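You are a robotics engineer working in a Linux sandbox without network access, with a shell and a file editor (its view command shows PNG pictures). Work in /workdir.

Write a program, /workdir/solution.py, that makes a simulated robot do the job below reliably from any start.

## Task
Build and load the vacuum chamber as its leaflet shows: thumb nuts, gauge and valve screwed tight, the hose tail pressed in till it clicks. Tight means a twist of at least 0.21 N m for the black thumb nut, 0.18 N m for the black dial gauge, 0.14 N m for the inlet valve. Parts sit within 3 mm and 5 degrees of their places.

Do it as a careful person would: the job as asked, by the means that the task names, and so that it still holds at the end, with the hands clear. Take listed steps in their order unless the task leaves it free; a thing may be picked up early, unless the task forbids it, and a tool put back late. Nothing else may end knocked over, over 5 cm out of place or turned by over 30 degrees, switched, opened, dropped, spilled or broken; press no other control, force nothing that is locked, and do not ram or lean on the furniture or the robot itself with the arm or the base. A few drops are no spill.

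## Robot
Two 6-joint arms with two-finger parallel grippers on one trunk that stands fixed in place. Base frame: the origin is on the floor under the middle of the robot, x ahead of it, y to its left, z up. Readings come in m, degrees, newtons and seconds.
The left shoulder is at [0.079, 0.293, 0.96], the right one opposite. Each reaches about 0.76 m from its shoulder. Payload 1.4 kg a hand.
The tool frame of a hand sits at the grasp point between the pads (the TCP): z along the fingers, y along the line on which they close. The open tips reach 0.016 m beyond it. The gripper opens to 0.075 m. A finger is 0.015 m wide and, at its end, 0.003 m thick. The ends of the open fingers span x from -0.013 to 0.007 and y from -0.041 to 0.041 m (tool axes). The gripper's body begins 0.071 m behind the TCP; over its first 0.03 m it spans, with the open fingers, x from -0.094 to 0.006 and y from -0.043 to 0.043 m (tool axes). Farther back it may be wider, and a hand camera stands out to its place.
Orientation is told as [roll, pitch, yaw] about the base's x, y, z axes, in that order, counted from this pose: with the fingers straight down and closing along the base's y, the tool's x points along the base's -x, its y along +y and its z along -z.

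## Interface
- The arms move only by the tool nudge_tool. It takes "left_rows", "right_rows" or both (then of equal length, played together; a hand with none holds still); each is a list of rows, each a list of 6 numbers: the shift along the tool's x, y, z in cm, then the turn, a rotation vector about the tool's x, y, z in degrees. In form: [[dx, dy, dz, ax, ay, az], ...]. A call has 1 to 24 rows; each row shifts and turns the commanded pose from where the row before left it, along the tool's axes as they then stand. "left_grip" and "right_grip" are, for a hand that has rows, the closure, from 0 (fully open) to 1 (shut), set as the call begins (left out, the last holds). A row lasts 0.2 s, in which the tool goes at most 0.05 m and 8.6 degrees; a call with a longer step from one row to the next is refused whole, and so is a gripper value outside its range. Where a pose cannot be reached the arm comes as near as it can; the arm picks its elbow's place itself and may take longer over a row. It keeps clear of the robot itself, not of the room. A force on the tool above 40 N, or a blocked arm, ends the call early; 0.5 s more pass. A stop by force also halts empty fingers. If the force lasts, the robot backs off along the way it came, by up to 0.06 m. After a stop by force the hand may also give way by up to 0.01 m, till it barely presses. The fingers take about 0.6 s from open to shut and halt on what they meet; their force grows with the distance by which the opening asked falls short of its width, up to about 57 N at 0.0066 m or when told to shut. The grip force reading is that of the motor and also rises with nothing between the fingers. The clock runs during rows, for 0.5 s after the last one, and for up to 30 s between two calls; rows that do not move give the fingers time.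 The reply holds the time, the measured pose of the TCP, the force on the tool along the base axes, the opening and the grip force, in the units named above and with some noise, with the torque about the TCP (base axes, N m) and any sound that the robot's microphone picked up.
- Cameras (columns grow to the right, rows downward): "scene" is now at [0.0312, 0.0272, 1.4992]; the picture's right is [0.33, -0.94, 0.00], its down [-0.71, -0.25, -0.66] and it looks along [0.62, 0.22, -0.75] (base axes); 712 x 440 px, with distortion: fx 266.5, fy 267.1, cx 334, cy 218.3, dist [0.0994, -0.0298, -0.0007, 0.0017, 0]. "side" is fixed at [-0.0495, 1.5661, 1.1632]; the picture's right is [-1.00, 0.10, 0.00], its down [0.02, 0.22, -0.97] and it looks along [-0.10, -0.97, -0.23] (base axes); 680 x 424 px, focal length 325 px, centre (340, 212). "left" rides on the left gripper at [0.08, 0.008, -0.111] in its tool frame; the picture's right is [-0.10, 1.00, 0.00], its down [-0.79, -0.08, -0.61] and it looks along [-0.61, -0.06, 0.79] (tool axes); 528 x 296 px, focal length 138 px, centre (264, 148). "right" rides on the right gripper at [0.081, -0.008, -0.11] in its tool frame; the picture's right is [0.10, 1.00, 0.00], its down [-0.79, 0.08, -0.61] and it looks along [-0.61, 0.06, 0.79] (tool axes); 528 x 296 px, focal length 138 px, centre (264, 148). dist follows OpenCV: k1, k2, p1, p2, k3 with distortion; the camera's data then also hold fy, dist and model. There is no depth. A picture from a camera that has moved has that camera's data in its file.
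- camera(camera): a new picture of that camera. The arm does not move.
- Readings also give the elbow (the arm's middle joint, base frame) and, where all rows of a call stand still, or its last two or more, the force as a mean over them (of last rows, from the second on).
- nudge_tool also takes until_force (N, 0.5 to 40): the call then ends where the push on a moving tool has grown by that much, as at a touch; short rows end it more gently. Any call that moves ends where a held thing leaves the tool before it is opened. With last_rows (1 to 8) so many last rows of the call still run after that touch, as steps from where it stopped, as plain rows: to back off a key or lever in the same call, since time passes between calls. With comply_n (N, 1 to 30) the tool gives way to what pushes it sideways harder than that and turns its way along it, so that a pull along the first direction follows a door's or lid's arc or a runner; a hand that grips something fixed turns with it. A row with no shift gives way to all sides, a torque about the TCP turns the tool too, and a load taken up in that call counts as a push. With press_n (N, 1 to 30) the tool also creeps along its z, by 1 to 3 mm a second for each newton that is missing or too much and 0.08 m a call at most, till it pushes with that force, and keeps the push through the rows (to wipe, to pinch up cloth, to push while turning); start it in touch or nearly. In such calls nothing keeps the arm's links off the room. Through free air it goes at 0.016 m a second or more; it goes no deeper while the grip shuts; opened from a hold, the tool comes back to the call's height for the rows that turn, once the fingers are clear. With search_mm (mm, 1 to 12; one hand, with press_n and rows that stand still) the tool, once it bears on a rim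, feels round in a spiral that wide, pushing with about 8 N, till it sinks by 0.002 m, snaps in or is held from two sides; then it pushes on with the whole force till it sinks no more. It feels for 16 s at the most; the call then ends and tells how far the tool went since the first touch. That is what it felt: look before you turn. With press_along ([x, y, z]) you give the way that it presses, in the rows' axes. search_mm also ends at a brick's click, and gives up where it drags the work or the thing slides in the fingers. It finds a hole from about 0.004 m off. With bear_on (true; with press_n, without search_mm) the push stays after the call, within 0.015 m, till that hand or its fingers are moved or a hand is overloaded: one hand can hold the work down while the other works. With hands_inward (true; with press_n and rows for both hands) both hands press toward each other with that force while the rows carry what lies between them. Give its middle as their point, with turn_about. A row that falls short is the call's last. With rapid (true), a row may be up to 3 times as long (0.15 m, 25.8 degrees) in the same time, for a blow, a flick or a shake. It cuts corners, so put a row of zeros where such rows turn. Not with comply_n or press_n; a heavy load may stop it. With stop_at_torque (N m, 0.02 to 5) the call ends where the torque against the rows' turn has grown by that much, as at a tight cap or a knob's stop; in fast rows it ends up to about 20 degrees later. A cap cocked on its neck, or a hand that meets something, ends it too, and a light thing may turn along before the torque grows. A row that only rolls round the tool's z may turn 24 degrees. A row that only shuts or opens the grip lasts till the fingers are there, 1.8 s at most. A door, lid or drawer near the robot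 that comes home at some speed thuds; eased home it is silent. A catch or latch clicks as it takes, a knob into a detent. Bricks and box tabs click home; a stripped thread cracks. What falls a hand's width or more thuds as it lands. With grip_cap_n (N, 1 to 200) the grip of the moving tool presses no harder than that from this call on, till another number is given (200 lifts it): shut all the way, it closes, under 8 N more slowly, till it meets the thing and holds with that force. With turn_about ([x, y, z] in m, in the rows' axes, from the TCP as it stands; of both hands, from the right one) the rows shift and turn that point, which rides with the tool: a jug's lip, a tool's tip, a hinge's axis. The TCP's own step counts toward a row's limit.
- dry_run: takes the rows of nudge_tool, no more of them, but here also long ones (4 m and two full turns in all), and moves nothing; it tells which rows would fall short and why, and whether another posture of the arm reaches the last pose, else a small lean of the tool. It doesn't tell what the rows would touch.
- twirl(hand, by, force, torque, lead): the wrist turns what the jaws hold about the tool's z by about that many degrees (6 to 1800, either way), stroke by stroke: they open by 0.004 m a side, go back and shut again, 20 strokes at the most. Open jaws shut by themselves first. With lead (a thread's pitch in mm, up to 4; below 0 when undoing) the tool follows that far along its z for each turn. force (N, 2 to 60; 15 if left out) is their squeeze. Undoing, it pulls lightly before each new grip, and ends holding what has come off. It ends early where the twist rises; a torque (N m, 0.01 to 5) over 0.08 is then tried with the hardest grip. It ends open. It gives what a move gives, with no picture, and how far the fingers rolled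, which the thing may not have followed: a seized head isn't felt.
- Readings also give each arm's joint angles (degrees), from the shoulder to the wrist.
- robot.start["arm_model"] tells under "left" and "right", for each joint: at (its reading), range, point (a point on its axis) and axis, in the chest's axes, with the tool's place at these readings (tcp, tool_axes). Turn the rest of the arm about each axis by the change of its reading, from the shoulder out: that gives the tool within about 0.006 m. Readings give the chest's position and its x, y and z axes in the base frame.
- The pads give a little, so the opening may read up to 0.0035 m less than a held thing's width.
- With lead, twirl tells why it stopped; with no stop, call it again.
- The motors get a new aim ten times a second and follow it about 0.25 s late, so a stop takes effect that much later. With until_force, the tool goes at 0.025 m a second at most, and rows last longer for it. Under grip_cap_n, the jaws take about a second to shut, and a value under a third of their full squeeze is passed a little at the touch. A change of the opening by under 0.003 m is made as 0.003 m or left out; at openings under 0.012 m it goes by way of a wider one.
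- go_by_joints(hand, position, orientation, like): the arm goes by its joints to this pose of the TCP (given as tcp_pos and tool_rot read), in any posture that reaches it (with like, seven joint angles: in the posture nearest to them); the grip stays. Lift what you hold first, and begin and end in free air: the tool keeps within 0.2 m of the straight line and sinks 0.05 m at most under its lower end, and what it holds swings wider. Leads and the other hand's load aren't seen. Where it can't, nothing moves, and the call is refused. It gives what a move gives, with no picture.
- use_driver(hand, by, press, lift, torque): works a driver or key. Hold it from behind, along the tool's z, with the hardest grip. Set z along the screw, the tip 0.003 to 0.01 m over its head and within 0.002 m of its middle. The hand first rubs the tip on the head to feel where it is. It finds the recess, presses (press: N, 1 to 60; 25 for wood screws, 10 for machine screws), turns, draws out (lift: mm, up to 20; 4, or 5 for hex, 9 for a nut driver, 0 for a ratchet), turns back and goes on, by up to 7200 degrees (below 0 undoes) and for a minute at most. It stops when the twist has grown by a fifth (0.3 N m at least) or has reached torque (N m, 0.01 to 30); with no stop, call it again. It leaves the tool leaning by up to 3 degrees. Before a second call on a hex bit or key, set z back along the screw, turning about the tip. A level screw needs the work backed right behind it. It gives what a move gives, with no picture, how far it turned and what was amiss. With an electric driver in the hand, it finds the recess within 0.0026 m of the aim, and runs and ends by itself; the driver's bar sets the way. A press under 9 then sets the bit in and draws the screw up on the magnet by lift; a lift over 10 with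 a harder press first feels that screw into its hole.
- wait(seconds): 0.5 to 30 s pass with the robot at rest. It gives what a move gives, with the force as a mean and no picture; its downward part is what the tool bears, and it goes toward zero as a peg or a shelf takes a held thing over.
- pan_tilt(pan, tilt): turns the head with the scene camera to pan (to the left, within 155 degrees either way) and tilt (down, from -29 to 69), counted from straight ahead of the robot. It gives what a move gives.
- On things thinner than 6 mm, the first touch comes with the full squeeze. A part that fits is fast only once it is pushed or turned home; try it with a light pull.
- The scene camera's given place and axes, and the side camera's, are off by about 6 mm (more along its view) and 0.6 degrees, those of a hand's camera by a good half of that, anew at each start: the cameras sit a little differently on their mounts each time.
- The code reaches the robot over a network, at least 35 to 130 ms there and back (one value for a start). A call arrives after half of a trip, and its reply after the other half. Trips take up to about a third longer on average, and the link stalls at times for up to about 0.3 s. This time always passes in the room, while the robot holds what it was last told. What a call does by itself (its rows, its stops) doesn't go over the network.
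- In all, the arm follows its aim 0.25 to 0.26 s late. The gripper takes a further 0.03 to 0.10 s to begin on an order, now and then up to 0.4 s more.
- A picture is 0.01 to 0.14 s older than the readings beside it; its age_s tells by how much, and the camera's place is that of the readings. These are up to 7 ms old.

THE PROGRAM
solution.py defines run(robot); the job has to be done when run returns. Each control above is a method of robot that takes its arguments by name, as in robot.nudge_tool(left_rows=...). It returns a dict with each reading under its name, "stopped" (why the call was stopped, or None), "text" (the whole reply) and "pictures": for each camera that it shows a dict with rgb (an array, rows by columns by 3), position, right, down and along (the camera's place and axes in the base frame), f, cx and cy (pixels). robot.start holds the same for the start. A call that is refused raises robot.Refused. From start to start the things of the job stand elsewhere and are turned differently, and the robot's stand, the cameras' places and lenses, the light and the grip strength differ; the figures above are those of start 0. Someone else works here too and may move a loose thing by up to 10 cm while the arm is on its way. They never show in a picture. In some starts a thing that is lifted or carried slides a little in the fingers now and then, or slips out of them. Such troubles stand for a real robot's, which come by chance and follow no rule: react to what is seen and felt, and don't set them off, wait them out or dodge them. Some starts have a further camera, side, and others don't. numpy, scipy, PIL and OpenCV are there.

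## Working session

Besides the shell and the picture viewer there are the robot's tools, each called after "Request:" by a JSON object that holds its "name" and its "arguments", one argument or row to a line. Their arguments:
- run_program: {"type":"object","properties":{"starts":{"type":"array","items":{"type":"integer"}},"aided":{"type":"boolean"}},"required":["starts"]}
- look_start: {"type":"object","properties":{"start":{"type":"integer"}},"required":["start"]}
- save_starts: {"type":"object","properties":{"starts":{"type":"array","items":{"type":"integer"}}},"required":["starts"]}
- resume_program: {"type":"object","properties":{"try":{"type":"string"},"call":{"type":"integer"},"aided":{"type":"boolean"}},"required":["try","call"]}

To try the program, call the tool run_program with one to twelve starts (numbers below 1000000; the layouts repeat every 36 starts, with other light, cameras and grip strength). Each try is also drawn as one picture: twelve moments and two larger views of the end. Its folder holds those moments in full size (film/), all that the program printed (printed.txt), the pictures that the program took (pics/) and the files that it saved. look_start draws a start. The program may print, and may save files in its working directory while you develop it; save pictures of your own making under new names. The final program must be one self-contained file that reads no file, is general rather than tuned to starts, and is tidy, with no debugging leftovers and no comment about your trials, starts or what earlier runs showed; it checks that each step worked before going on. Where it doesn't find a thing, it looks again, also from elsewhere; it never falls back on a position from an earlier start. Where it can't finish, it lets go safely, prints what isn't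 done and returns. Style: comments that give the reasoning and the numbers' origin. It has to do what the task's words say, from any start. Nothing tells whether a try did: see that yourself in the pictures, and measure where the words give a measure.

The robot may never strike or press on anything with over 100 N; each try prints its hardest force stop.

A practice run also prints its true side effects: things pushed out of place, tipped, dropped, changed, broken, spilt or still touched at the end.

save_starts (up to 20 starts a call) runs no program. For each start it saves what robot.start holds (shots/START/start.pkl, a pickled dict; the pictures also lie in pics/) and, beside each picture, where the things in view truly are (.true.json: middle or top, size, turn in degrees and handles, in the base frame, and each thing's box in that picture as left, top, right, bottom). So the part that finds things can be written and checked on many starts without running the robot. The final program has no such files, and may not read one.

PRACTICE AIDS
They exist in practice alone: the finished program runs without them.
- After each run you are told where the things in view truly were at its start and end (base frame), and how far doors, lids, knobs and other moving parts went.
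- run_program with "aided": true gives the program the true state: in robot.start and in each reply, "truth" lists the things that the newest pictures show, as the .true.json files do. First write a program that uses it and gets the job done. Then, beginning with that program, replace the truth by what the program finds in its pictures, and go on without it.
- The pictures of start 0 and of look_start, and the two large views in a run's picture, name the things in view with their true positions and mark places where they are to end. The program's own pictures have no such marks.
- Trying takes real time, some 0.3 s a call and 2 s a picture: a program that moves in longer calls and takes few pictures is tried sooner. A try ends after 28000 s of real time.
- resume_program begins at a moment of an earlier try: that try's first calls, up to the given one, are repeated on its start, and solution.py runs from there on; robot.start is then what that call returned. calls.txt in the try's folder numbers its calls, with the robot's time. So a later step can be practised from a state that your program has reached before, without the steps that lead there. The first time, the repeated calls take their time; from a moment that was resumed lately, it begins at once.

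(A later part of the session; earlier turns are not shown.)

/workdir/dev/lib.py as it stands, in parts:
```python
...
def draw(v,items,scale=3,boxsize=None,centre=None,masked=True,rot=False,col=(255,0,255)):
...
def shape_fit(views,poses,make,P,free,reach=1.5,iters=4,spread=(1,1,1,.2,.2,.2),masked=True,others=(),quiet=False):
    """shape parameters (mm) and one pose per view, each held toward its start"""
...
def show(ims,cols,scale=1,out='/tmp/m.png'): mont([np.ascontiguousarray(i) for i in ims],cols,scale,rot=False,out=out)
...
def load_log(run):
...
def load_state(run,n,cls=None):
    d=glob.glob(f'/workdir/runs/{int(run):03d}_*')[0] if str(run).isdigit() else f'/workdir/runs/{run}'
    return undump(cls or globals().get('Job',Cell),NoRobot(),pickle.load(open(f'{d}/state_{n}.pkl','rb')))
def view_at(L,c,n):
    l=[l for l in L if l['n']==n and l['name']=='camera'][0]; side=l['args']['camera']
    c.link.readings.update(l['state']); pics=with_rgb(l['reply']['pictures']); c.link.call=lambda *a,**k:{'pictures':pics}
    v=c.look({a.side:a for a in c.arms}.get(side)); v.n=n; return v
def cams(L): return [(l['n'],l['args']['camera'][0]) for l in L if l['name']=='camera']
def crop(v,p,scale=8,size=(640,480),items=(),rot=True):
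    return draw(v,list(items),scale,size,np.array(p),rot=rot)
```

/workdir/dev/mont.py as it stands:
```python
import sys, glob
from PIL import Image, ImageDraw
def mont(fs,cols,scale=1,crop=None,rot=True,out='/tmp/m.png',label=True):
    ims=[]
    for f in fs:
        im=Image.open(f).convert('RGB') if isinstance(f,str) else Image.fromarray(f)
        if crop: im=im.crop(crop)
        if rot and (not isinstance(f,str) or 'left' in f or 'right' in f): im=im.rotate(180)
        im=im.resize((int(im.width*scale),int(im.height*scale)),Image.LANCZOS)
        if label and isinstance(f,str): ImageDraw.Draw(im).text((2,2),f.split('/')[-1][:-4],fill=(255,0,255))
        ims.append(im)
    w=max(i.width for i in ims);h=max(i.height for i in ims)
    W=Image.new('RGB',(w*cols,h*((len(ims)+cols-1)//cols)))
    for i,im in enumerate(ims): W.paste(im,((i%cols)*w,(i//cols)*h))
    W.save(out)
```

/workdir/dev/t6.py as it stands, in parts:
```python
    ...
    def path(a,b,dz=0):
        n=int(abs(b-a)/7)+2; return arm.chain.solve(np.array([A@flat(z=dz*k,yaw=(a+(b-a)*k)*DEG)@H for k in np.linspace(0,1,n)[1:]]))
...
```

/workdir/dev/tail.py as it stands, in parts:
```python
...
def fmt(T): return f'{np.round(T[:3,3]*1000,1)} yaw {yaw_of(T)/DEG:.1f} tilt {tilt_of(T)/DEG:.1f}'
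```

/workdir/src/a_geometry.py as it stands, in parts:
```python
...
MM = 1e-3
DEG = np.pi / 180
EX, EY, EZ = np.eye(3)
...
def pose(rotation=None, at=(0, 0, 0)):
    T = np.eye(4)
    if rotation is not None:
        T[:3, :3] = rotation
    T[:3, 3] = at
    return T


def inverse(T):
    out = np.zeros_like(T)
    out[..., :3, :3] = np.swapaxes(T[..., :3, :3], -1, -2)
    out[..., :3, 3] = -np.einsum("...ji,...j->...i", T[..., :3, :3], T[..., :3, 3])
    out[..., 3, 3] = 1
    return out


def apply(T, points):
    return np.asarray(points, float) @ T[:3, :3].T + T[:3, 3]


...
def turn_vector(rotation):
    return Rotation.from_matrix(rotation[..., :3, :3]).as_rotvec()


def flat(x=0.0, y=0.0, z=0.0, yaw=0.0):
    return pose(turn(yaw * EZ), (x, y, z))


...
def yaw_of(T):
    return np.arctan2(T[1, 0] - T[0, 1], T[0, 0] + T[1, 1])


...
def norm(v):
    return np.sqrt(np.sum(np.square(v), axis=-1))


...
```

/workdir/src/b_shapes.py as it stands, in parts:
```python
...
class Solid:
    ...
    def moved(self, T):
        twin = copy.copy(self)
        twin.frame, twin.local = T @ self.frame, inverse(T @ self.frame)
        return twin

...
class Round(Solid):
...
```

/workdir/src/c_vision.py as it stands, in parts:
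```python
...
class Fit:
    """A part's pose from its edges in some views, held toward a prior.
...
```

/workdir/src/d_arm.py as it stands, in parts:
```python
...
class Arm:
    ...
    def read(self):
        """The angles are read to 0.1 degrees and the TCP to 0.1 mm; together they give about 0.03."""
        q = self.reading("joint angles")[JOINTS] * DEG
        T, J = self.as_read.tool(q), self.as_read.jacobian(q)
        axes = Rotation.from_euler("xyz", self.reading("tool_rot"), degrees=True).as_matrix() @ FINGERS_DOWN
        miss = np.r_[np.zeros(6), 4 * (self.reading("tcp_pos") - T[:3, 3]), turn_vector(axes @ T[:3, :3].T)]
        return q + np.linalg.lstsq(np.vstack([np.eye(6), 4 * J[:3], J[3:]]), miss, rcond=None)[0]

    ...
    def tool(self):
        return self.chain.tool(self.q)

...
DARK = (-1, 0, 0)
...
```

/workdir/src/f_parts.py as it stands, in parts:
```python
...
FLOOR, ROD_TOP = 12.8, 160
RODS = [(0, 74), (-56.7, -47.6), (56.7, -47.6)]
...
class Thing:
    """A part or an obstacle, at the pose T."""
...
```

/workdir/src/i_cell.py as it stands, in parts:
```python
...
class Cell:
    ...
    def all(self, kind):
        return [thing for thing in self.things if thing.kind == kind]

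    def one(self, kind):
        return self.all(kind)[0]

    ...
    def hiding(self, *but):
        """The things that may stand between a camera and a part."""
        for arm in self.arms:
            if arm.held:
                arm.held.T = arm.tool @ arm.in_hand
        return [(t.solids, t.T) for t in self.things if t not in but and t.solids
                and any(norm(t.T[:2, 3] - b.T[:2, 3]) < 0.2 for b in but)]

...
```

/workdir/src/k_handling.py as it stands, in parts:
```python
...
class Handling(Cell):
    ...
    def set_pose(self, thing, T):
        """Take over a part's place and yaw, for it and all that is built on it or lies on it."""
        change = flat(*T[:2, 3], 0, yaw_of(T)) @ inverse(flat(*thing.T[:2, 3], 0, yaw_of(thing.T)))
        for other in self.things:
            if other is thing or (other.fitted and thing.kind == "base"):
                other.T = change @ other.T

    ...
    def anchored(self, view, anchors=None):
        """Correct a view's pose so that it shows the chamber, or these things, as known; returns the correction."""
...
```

```bash
cd /workdir
cat > /tmp/a.py <<'EOF'
exec(open('/workdir/dev/lib.py').read())
L=load_log(31); c=load_state(30,681,Handling); l,r=c.arms; base=c.one('base'); nut=l.held
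print(cams(L)[:14]); rod=Thing('rod',base.T@pose(at=np.r_[RODS[1],ROD_TOP]*MM)); print(fmt(base.T),fmt(rod.T))
ims=[]
for n in (686,690,700):
    v=view_at(L,c,n); cor=c.anchored(v)
    if v.arm is l: T=cor@l.tool@l.in_hand
    else:
        T=keep@l.tool@l.in_hand
    if v.arm is l: keep=cor
    print(n,fmt(T))
    ims+=[crop(v,T[:3,3],9,(520,440)),crop(v,T[:3,3],9,(520,440),[(nut.solids,T),(rod.solids,rod.T)])]
show(ims,2)
EOF
python /tmp/a.py
```

```text
[(682, 's'), (683, 'r'), (684, 'l'), (686, 'l'), (690, 'l'), (700, 'r'), (703, 'l'), (711, 'r'), (714, 'l'), (722, 'r'), (725, 'l'), (732, 'r'), (735, 'l'), (742, 'r')]
[433.3 111.8 740. ] yaw -78.8 tilt 0.0 [375.6 158.2 900. ] yaw -78.8 tilt 0.0
    anchor left [ 1.7   2.28 -0.58] [0.17 0.05 0.65] 0.76 0.65
686 [376.7 155.6 917.5] yaw 70.5 tilt 3.0
    anchor left [ 0.93  1.25 -0.37] [-0.06  0.06  0.27] 0.73 0.61
690 [375.9 158.1 902.8] yaw 71.0 tilt 1.1
    anchor right [2.88 3.25 2.45] [0.52 0.23 0.1 ] 0.80 0.60
700 [373.9 159.  900. ] yaw 71.2 tilt 0.1
```

View /tmp/m.png

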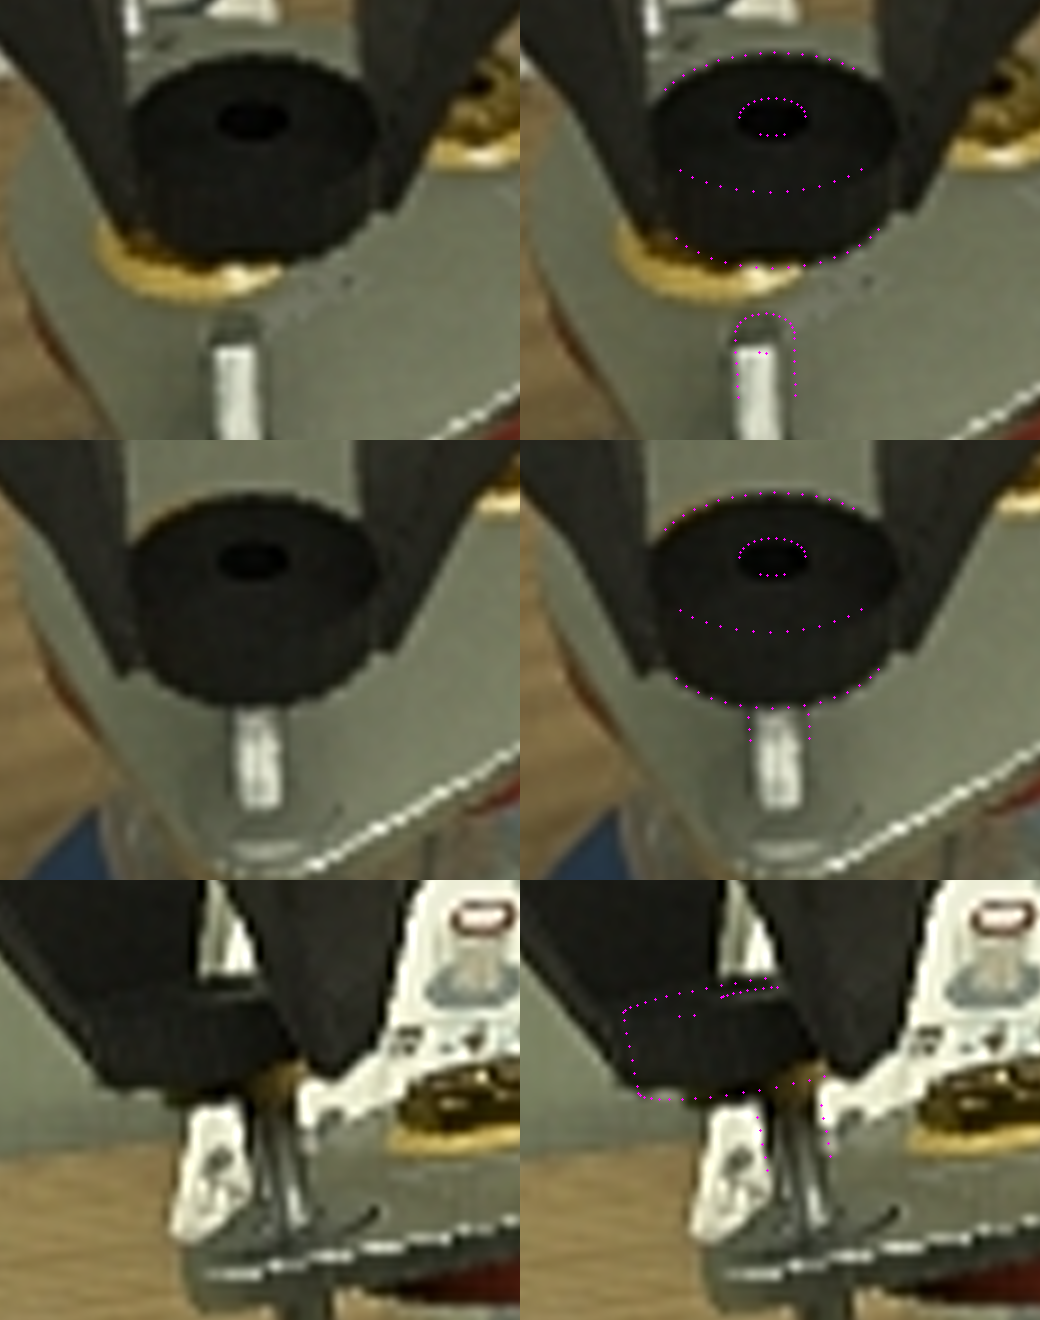

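```bash
cd /workdir && grep -v -e "sank" -e "kept" runs/030_start0/notes.txt | awk '$1>=535 && $1<=560' | cut -c1-150
cat > /tmp/a.py <<'EOF'
exec(open('/workdir/dev/lib.py').read())
L=load_log(31); c=load_state(30,681,Handling); l,r=c.arms; base=c.one('base'); nut=l.held
for x in L:
    if x['n'] in (682,684,690,700,703,711,742,839,840,841,843):
        t=[t for t in x['reply'].get('truth',[]) if 'nut' in t['name'] and t['centre'][2]>.8]
        c.link.readings.update(x['state']); T=l.tool@l.in_hand
        print(x['n'],x['name'],t and {k:v for k,v in t[0].items() if k not in('name','box')},'est centre',apply(T,[0,0,.0075])*1000,'tilt',turn_vector(T@inverse(flat(yaw=yaw_of(T))))/DEG)
print(l.in_hand,l.as_taken)
rod=Thing('rod',base.T@pose(at=np.r_[RODS[1],ROD_TOP]*MM)); ims=[]
for n in (742,840,841,843,844):
    try: v=view_at(L,c,n)
    except IndexError: continue
    cor=c.anchored(v); ims+=[crop(v,rod.T[:3,3],9,(520,440))]
show(ims,2)
EOF
python /tmp/a.py
```

```text
 535     held [-0.11 -0.1  -0.07] [-0.04 -0.23 -0.01] 0.86 0.56 20.00
 535 CHECKPOINT took washer wall 257 clock 905.60
 538     anchor left [0.45 0.01 0.51] [-0.37  0.31  0.21] 0.80 0.64
 538     target [ 0.03  0.1  -0.  ] 0.54 0.70
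 538     held [ 0.13 -0.03  0.13] [-0.02  2.64 -0.  ] 0.91 0.56 19.90
 539 CHECKPOINT over washer wall 268 clock 914.50
 540     anchor left [1.16 0.77 0.45] [-0.4   0.24  0.27] 0.79 0.62
 540     target [-0.11 -0.24 -0.01] 0.71 0.73
 540     held [-0.48 -0.08 -0.69] [-0.08 -1.7  -0.01] 0.81 0.57 19.90
 540     miss [-1.55  1.43] -0.03 askew 1.63 above 12.91
 545     anchor left [0.97 0.88 0.48] [-0.28  0.24  0.3 ] 0.81 0.62
 545     target [-0.07 -0.16 -0.  ] 0.28 0.30
 545     held [0.05 0.05 0.02] [0.02 1.59 0.  ] 0.59 0.56 19.90
 545     miss [ 0.56 -0.38] -0.01 askew 1.04 above 4.50
 550     under 4.98 at [0.13 0.2  0.  ] [-0.53  0.44]
 559 TRIAL (-2.5, 0) [-2.62  0.01 -0.16] [ 0.81  0.15 -7.11] [ 0.2  -0.07 -8.34] IN
 560     held [ 0.01  0.09 -0.06] [-0.02  2.28  0.01] 0.90 0.34 19.60
682 camera {'centre': [0.376, 0.154, 0.925], 'size': [0.03, 0.03, 0.015], 'yaw': 16.0, 'tilt': 5, 'foot_top_z': [0.915, 0.934]} est centre [377.75 156.9  924.63] tilt [-1.13 -2.61 -0.  ]
684 camera {'centre': [0.376, 0.154, 0.925], 'size': [0.03, 0.03, 0.015], 'yaw': 16.0, 'tilt': 5, 'foot_top_z': [0.915, 0.934]} est centre [377.75 156.9  924.63] tilt [-1.13 -2.61 -0.  ]
690 camera {'centre': [0.376, 0.158, 0.91], 'size': [0.03, 0.03, 0.015], 'yaw': 16.0, 'tilt': 3, 'foot_top_z': [0.902, 0.919]} est centre [376.7  159.14 909.91] tilt [ 0.67 -0.73  0.  ]
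700 camera {'centre': [0.374, 0.159, 0.908], 'size': [0.03, 0.03, 0.015], 'yaw': 17.0, 'tilt': 2, 'foot_top_z': [0.899, 0.916]} est centre [374.79 160.15 907.16] tilt [-0.1  0.1 -0. ]
703 camera {'centre': [0.374, 0.159, 0.921], 'size': [0.03, 0.03, 0.015], 'yaw': 17.0, 'tilt': 3, 'foot_top_z': [0.912, 0.93]} est centre [374.8  159.91 920.77] tilt [-0.38 -0.51  0.  ]
711 camera {'centre': [0.374, 0.16, 0.908], 'size': [0.03, 0.03, 0.015], 'yaw': 17.0, 'tilt': 3, 'foot_top_z': [0.899, 0.916]} est centre [375.11 161.11 907.14] tilt [ 0.07 -0.29  0.  ]
742 camera {'centre': [0.374, 0.156, 0.908], 'size': [0.03, 0.03, 0.015], 'yaw': 17.0, 'tilt': 2, 'foot_top_z': [0.9, 0.916]} est centre [374.57 156.9  907.11] tilt [0.63 0.35 0.  ]
839 camera {'centre': [0.378, 0.157, 0.894], 'size': [0.03, 0.03, 0.015], 'yaw': 17.0, 'tilt': 0, 'foot_top_z': [0.886, 0.901]} est centre [379.91 159.68 893.47] tilt [-1.01 -1.13  0.  ]
840 camera {'centre': [0.378, 0.157, 0.894], 'size': [0.03, 0.03, 0.015], 'yaw': 17.0, 'tilt': 0, 'foot_top_z': [0.886, 0.901]} est centre [379.91 159.68 893.47] tilt [-1.01 -1.13  0.  ]
841 nudge_tool {'centre': [0.379, 0.157, 0.894], 'size': [0.03, 0.03, 0.015], 'yaw': 17.0, 'tilt': 0, 'foot_top_z': [0.886, 0.901]} est centre [380.2  159.34 893.74] tilt [-0.96 -1.22 -0.  ]
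843 camera {'centre': [0.378, 0.157, 0.894], 'size': [0.03, 0.03, 0.015], 'yaw': 17.0, 'tilt': 0, 'foot_top_z': [0.886, 0.901]} est centre [380.26 159.47 893.74] tilt [-0.95 -1.22  0.  ]
[[ 0.    0.94 -0.34  0.  ]
 [ 1.   -0.   -0.   -0.  ]
 [-0.   -0.34 -0.94  0.02]
 [ 0.    0.    0.    1.  ]] [[ 0.    0.94 -0.34  0.  ]
 [ 1.   -0.   -0.   -0.  ]
 [-0.   -0.34 -0.94  0.02]
 [ 0.    0.    0.    1.  ]]
    anchor right [2.81 3.24 2.55] [ 0.53  0.18 -0.02] 0.80 0.60
    anchor right [2.87 3.42 2.55] [ 0.59  0.15 -0.11] 0.77 0.57
    anchor left [ 1.64  2.01 -0.11] [-0.45  0.07  0.44] 0.79 0.59
    anchor right [2.85 3.31 2.37] [ 0.55  0.22 -0.1 ] 0.79 0.57
```

View /tmp/m.png

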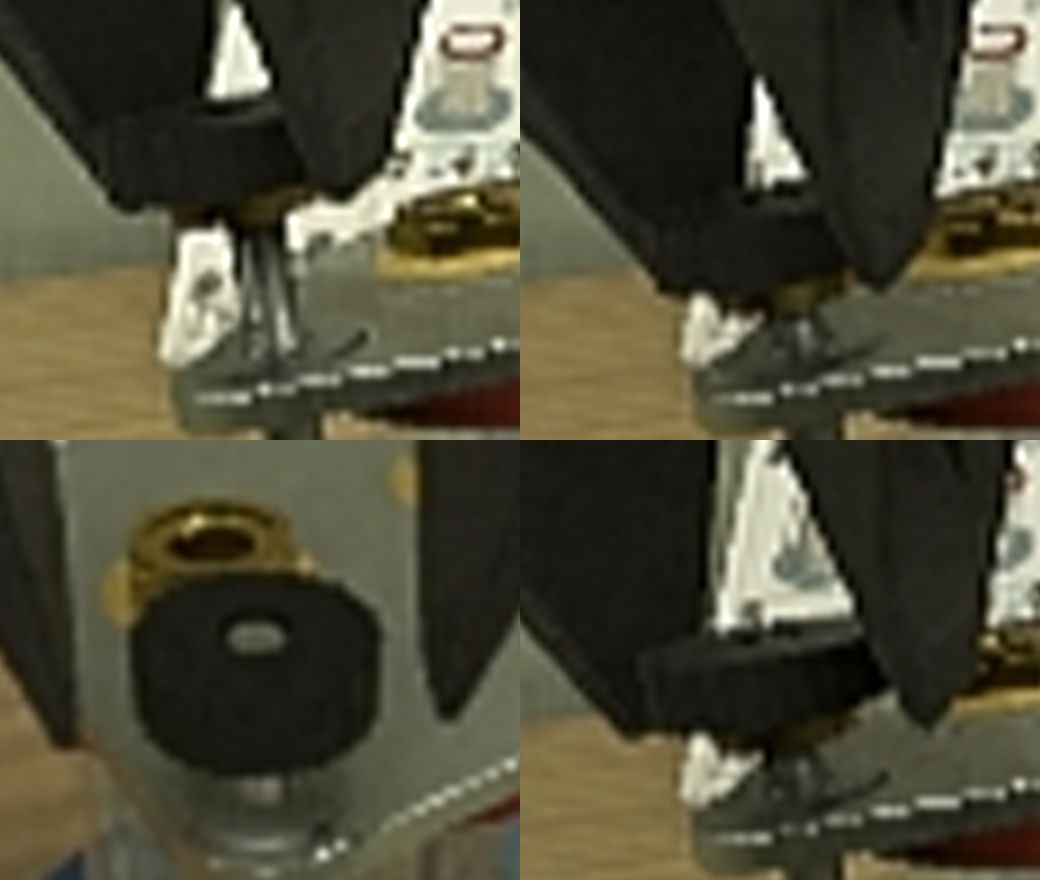

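```bash
cd /workdir && cat > /tmp/a.py <<'EOF'
exec(open('/workdir/dev/lib.py').read())
L=load_log(31); c=load_state(30,681,Handling); l,r=c.arms; base=c.one('base'); nut=l.held; lid=c.one('lid')
print(fmt(base.T),fmt(lid.T))
for x in L:
    if x['n'] in (682,683,843):
        for t in x['reply'].get('truth',[]):
            if any(k in t['name'] for k in('base','lid','washer','tube')): print(x['n'],t['name'],t['centre'],t['yaw'],t.get('tilt'))
v=view_at(L,c,686); T0=v.T.copy()
sol=[s.moved(inverse(base.T)@t.T) for t in (base,lid) for s in t.solids]; oth=c.hiding(base,lid)
for name,S in (('both',sol),('base',base.solids),('lid',sol[len(base.solids):])):
  for sp in ((3,3,3,.5,.5,.5),(5,5,1,.15,.15,.5),(5,5,5,2,2,2)):
    f=Fit([v],S,base.T,sp,oth+([(lid.solids,lid.T)] if name=='base' else []),(5,4,3,2,1.5,1.5)); rod=apply(f.T,np.r_[RODS[1],ROD_TOP]*MM)-apply(base.T,np.r_[RODS[1],ROD_TOP]*MM)
    print(name,sp,(f.T[:3,3]-base.T[:3,3])*1000,turn_vector(f.T@inverse(base.T))/DEG,round(f.match,2),'rod',rod*1000)
c.anchored(v)
im=draw(v,[(base.solids,base.T),(lid.solids,lid.T)],6,(1000,900),apply(lid.T,[0,0,-.02]),rot=True); show([im],1)
EOF
python /tmp/a.py
```

```text
[433.3 111.8 740. ] yaw -78.8 tilt 0.0 [433.3 111.8 871. ] yaw -78.8 tilt 0.0
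682 chamber base [0.436, 0.111, 0.82] -79.0 0
682 clear chamber tube [0.435, 0.111, 0.812] 68.0 0
682 chamber lid [0.448, 0.112, 0.879] -79.0 0
682 wide steel washer [0.378, 0.157, 0.878] -41.0 0
682 wide steel washer [0.508, 0.124, 0.878] -42.0 0
682 wide steel washer [0.419, 0.06, 0.878] -53.0 180
683 chamber base [0.436, 0.111, 0.82] -79.0 0
683 clear chamber tube [0.435, 0.111, 0.812] 68.0 0
683 chamber lid [0.448, 0.112, 0.879] -79.0 0
683 wide steel washer [0.378, 0.157, 0.878] -41.0 0
683 wide steel washer [0.508, 0.124, 0.878] -42.0 0
683 wide steel washer [0.419, 0.06, 0.878] -53.0 180
843 chamber base [0.436, 0.111, 0.82] -79.0 0
843 clear chamber tube [0.435, 0.111, 0.812] 68.0 0
843 chamber lid [0.448, 0.112, 0.879] -79.0 0
843 wide steel washer [0.378, 0.157, 0.878] -41.0 0
843 wide steel washer [0.508, 0.124, 0.878] -42.0 0
843 wide steel washer [0.419, 0.06, 0.878] -53.0 180
both (3, 3, 3, 0.5, 0.5, 0.5) [ 1.69  2.29 -0.57] [0.17 0.05 0.65] 0.75 rod [ 1.32  1.15 -0.38]
both (5, 5, 1, 0.15, 0.15, 0.5) [ 1.73  2.17 -0.5 ] [0.1  0.02 0.65] 0.77 rod [ 1.27  1.25 -0.4 ]
both (5, 5, 5, 2, 2, 2) [ 1.64  2.36 -0.62] [0.18 0.1  0.83] 0.77 rod [ 1.25  1.04 -0.38]
base (3, 3, 3, 0.5, 0.5, 0.5) [ 1.67  2.17 -0.92] [-0.63  0.13  0.21] 0.8 rod [ 1.86  3.72 -1.31]
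base (5, 5, 1, 0.15, 0.15, 0.5) [ 1.51  2.74 -0.49] [-0.19  0.11  0.39] 0.75 rod [ 1.49  2.88 -0.54]
base (5, 5, 5, 2, 2, 2) [ 1.76  2.1  -0.94] [-0.75  0.02  0.25] 0.81 rod [ 1.61  3.93 -1.53]
lid (3, 3, 3, 0.5, 0.5, 0.5) [ 1.28  1.45 -0.44] [-0.08  0.12  0.28] 0.86 rod [ 1.39  1.4  -0.38]
lid (5, 5, 1, 0.15, 0.15, 0.5) [ 1.52  1.66 -0.34] [-0.01  0.01  0.29] 0.86 rod [ 1.32  1.39 -0.34]
lid (5, 5, 5, 2, 2, 2) [ 0.86  1.64 -0.33] [-0.05  0.24  0.46] 0.86 rod [ 1.16  1.32 -0.13]
    anchor left [ 1.7   2.28 -0.58] [0.17 0.05 0.65] 0.76 0.65
```

View /tmp/m.png

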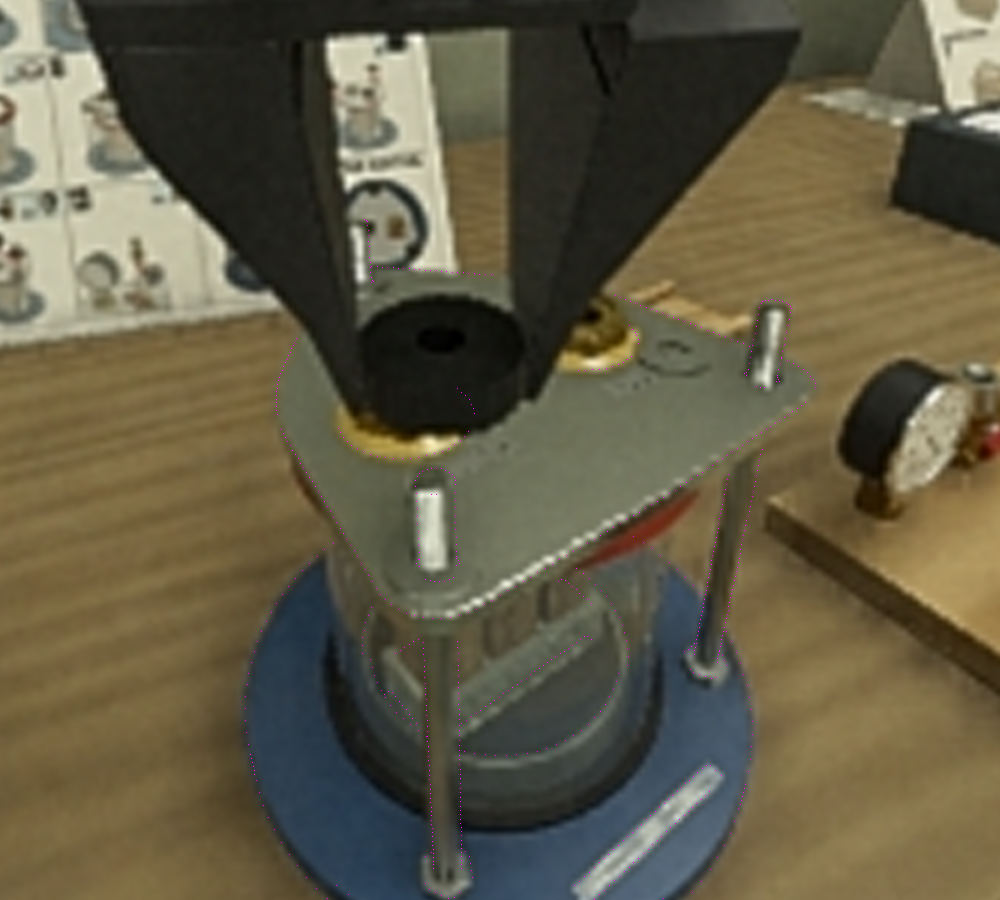

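```bash
cd /workdir && cat > /tmp/a.py <<'EOF'
exec(open('/workdir/dev/lib.py').read())
L=load_log(31); c=load_state(30,681,Handling); l,r=c.arms; base=c.one('base'); nut=l.held; lid=c.one('lid')
c.set_pose(base,flat(.4357,.111,.74,-79*DEG))
rod=Thing('rod',base.T@pose(at=np.r_[RODS[1],ROD_TOP]*MM)); print(fmt(rod.T)); ims=[]
for n in (684,690,742,700,843,844):
    x=[x for x in L if x['n']==n][0]; t=[t for t in x['reply'].get('truth',[]) if 'nut' in t['name'] and t['centre'][2]>.8][0]
    v=view_at(L,c,n); cor=c.anchored(v); T=flat(*t['centre'][:2],np.mean(t['foot_top_z'])-.0075)
    print(n,fmt(T),v.T[:3,3]*1000,v.f)
    ims+=[crop(v,rod.T[:3,3]+.005*EZ,9,(520,440),[(nut.solids+[Round(8,(0,4))],T),(rod.solids,rod.T)],rot=True)]
show(ims,2)
EOF
python /tmp/a.py
```

```text
[378.2 157.6 900. ] yaw -79.0 tilt 0.0
    anchor left [-0.64  2.98 -0.62] [0.16 0.03 0.81] 0.74 0.65
684 [376. 154. 917.] yaw 0.0 tilt 0.0 [ 262.57  209.66 1009.4 ] 137.8
    anchor left [-1.43  1.99 -0.37] [-0.05  0.03  0.43] 0.71 0.61
690 [376. 158. 903.] yaw 0.0 tilt 0.0 [ 264.35  207.67 1000.17] 137.8
    anchor right [0.46 4.01 2.54] [0.53 0.16 0.12] 0.79 0.60
742 [374.  156.  900.5] yaw 0.0 tilt 0.0 [179.77  74.97 943.72] 137.8
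    anchor right [0.5  4.03 2.45] [0.52 0.22 0.25] 0.79 0.61
700 [374. 159. 900.] yaw 0.0 tilt 0.0 [179.5   75.48 943.54] 137.8
    anchor left [-0.73  2.75 -0.12] [-0.45  0.05  0.6 ] 0.76 0.59
843 [378. 157. 886.] yaw 0.0 tilt 0.0 [266.84 208.95 981.94] 137.8
    anchor right [0.4  4.08 2.34] [0.56 0.23 0.03] 0.79 0.58
844 [378. 157. 886.] yaw 0.0 tilt 0.0 [179.64  74.54 943.61] 137.8
```

View /tmp/m.png

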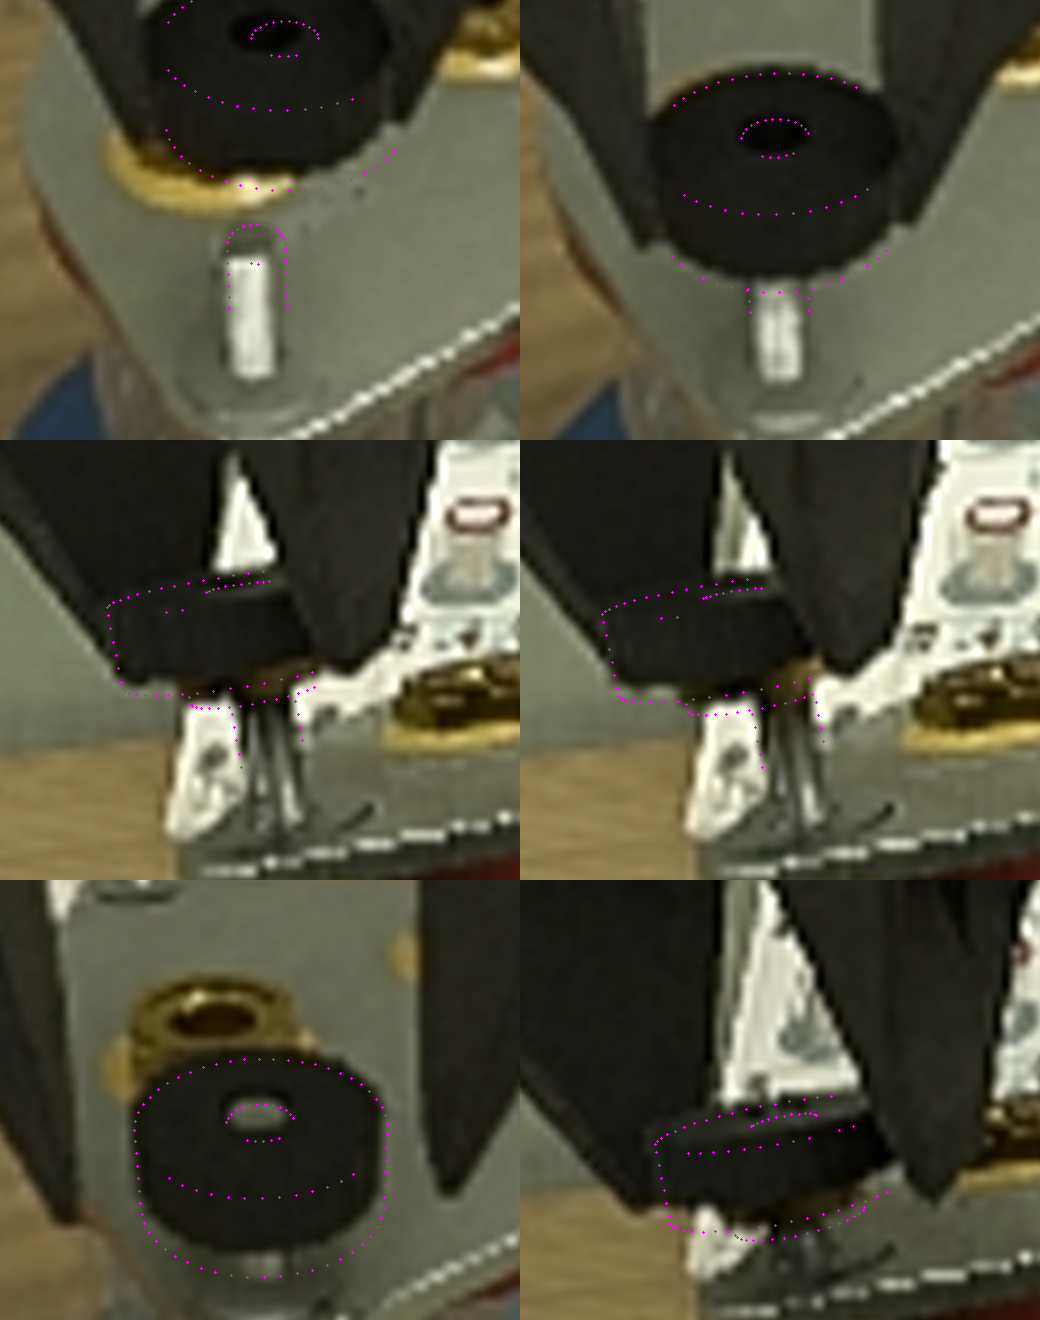

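```bash
cd /workdir && cat > /tmp/a.py <<'EOF'
exec(open('/workdir/dev/lib.py').read())
L=load_log(31); c=load_state(30,681,Handling); l,r=c.arms; base=c.one('base'); nut=l.held; lid=c.one('lid')
c.set_pose(base,flat(.4357,.111,.74,-79*DEG))
rod=Thing('rod',base.T@pose(at=np.r_[RODS[1],ROD_TOP]*MM)); ims=[]; V=[]; Ts=[]
for n,cam in cams(L):
    if n<843: continue
    x=[x for x in L if x['n']==n][0]; t=[t for t in x['reply'].get('truth',[]) if 'nut' in t['name'] and t['centre'][2]>.8]
    if not t or c.link.readings.update(x['state']) or l.opening<.04: continue
    v=view_at(L,c,n); cor=c.anchored(v); V.append(v); Ts.append(flat(*rod.T[:2,3],np.mean(t[0]['foot_top_z'])-.0075))
mk=lambda P:[Round(P['r'],(P['z0'],P['z1']),tone=DARK)]
P=dict(r=14.9,z0=6,z1=15)
for k in range(2): P,_=shape_fit(V,Ts,mk,P,['r','z0','z1'],reach=2,spread=(.3,.3,.3,.1,.1,.1))
for v,T in list(zip(V,Ts))[:2]: ims+=[crop(v,rod.T[:3,3]-.005*EZ,10,(520,440),[(mk(P)+[Round(8,(0,P['z0']))],T),(rod.solids,rod.T)],rot=True)]
# table views, many starts
for s in (0,2,3,6):
    L=load_log(f'011_start{s}')
L=load_log(30); c=load_state(30,667,Handling); V=[view_at(L,c,n) for n in (669,671)]
nut=min(c.all('nut'),key=lambda n:norm(n.T[:2,3]-[.343,.351])); print(fmt(nut.T))
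f=Fit(V,mk(P),nut.T,(3,3,.1,.1,.1,.1)); print(fmt(f.T),f.match)
P2,Ts=shape_fit(V,[f.T]*2,mk,P,['r','z0','z1'],reach=2,spread=(2,2,.3,.1,.1,.1))
for v,T in zip(V,Ts): ims+=[crop(v,T[:3,3]+.007*EZ,10,(520,440),[(mk(P),T)],rot=True)]
show(ims,2)
EOF
python /tmp/a.py | grep -v anchor
```

```text
{'r': 14.78, 'z0': 6.7, 'z1': 16.21} rms 0.197
{'r': 14.77, 'z0': 6.7, 'z1': 16.22} rms 0.198
[339.  354.8 740.4] yaw 0.0 tilt 0.0
[337.9 355.2 740.4] yaw 0.0 tilt 0.0 0.9477985058071859
{'r': 14.71, 'z0': 6.49, 'z1': 16.26} rms 0.061
```

View /tmp/m.png

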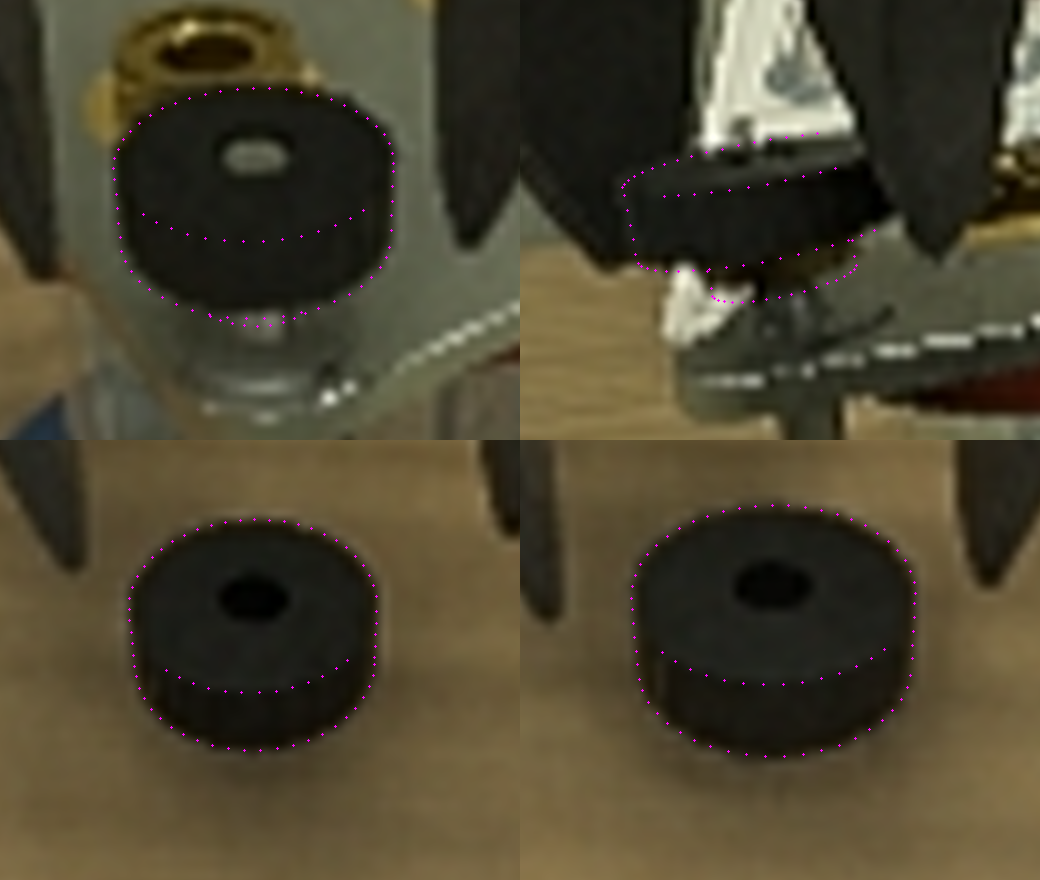

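```bash
cd /workdir && cat > /tmp/a.py <<'EOF'
exec(open('/workdir/dev/lib.py').read())
for run in (31,30,23):
    L=load_log(run); w=np.array([x.get('wall',0) for x in L]); ck=np.array([x['state']['clock'] for x in L]); cam=np.array([x['name']=='camera' for x in L])[2:]
    dw,dc=np.diff(w)[1:],np.diff(ck)[1:]
    print(run,'first',w[1],'n',len(dw),'camera',dw[cam].mean(),'moves',np.polyfit(dc[~cam],dw[~cam],1),'tot',dw.sum(),dc.sum())
    if run==31: print(np.c_[dc,dw][-30:].T)
EOF
python /tmp/a.py
```

```text
31 first 699.769935131073 n 220 camera 0.5802840310700086 moves [2.3  0.14] tot 1082.7161588668823 449.0
[[ 0.    1.    5.    0.    6.4   0.8   5.    6.2   0.    1.    5.    6.3   0.8   5.    0.    6.2   0.    0.9   5.    6.3   0.8   4.8   6.2   0.    1.    4.8   0.    6.2   0.8   5.  ]
 [ 0.85  3.87  4.32  0.42 23.48  4.15  4.74 23.05  0.79  3.74  4.7  23.14  3.71  4.57  0.41 22.6   0.83  4.23  4.61 22.69  2.97  3.72 22.42  1.07  3.6   3.85  0.37 22.65  2.98  3.78]]
30 first 3.2119088172912598 n 288 camera 0.39840329739085417 moves [0.92 1.3 ] tot 780.339581489563 498.70000000000005
23 first 3.7878713607788086 n 135 camera 0.41962268773247213 moves [0.89 0.34] tot 269.53858828544617 248.69999999999993
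```

```bash
cd /workdir && ls; ls /tmp/*.png | head -30; cat > /tmp/a.py <<'EOF'
exec(open('/workdir/dev/lib.py').read())
import glob
print([os.path.basename(d) for d in sorted(glob.glob('/workdir/runs/00*'))])
EOF
python /tmp/a.py; ls runs/00[2-5]*/pics | head -60
```

```text
build.py
dev
pics
runs
shots
solution.py
src
start0
/tmp/m.png
/tmp/m2.png
['002_start1', '003_start1', '004_start1', '005_start1', '006_start1', '006_start5', '007_start1', '008_start1', '009_start1']
runs/002_start1/pics:
000_left.json
000_left.png
000_right.json
000_right.png
000_scene.json
000_scene.png
000_side.json
000_side.png
007_left.json
007_left.png
010_left.json
010_left.png
012_left.json
012_left.png
014_scene.json
014_scene.png

runs/003_start1/pics:
000_left.json
000_left.png
000_right.json
000_right.png
000_scene.json
000_scene.png
000_side.json
000_side.png

runs/004_start1/pics:
000_left.json
000_left.png
000_right.json
000_right.png
000_scene.json
000_scene.png
000_side.json
000_side.png
006_left.json
006_left.png
009_left.json
009_left.png
013_left.json
013_left.png
016_left.json
016_left.png
019_left.json
019_left.png
023_left.json
023_left.png
026_left.json
026_left.png
029_left.json
029_left.png
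033_left.json
033_left.png
036_left.json
036_left.png
040_left.json
040_left.png
043_left.json
```

```bash
cd /workdir && ls pics | head; python - <<'EOF'
import glob,sys
sys.path.insert(0,'dev')
import numpy as np, cv2
from PIL import Image
fs=sorted(glob.glob('runs/004_start1/pics/0*_left.png'))[1:]+sorted(glob.glob('runs/002_start1/pics/0*_left.png'))[1:]
ims=[np.array(Image.open(f).convert('RGB'))[::-1,::-1] for f in fs]
from mont import mont
print([f[-22:] for f in fs]); mont([cv2.resize(np.ascontiguousarray(i),None,fx=.5,fy=.5) for i in ims],4,1,rot=False,out='/tmp/m.png')
EOF
```

```text
['art1/pics/006_left.png', 'art1/pics/009_left.png', 'art1/pics/013_left.png', 'art1/pics/016_left.png', 'art1/pics/019_left.png', 'art1/pics/023_left.png', 'art1/pics/026_left.png', 'art1/pics/029_left.png', 'art1/pics/033_left.png', 'art1/pics/036_left.png', 'art1/pics/040_left.png', 'art1/pics/043_left.png', 'art1/pics/047_left.png', 'art1/pics/050_left.png', 'art1/pics/053_left.png', 'art1/pics/007_left.png', 'art1/pics/010_left.png', 'art1/pics/012_left.png']
```

View /tmp/m.png

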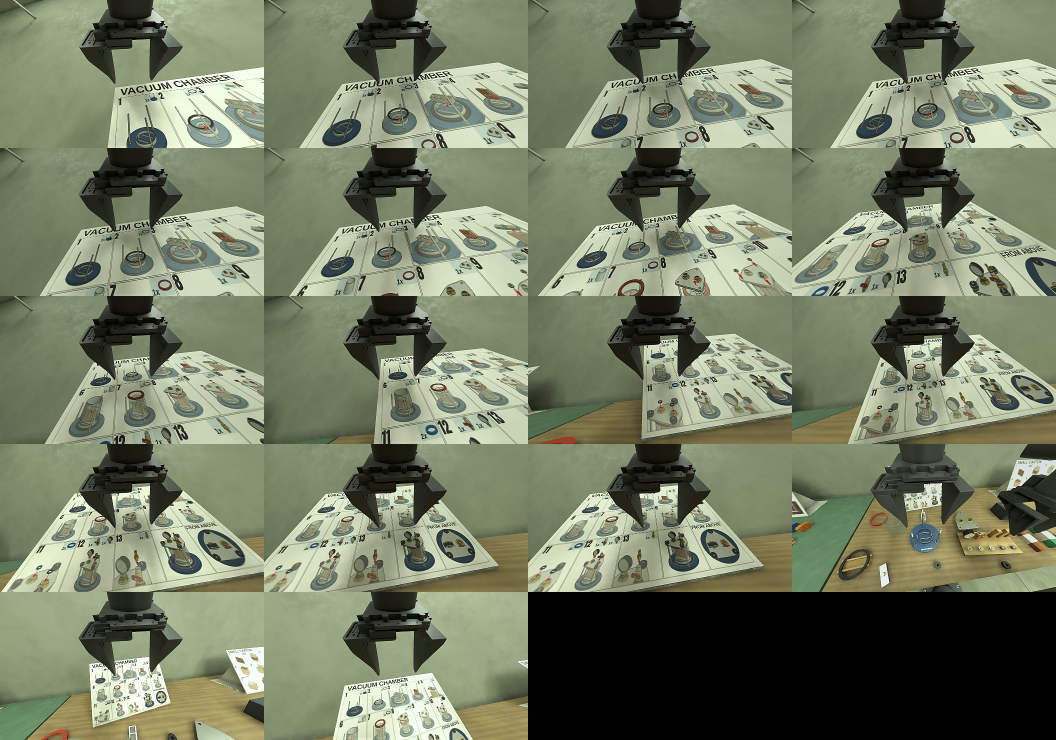

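```bash
cd /workdir && python - <<'EOF'
import sys; sys.path.insert(0,'dev')
import numpy as np, cv2
from PIL import Image
from mont import mont
ims=[cv2.resize(np.ascontiguousarray(np.array(Image.open(f'runs/004_start1/pics/{n}_left.png').convert('RGB'))[::-1,::-1][130:296,20:500]),None,fx=2.8,fy=2.8,interpolation=cv2.INTER_CUBIC) for n in ('047','050')]
mont(ims,1,1,rot=False,out='/tmp/m.png')
EOF
```

```text
(no output)
```

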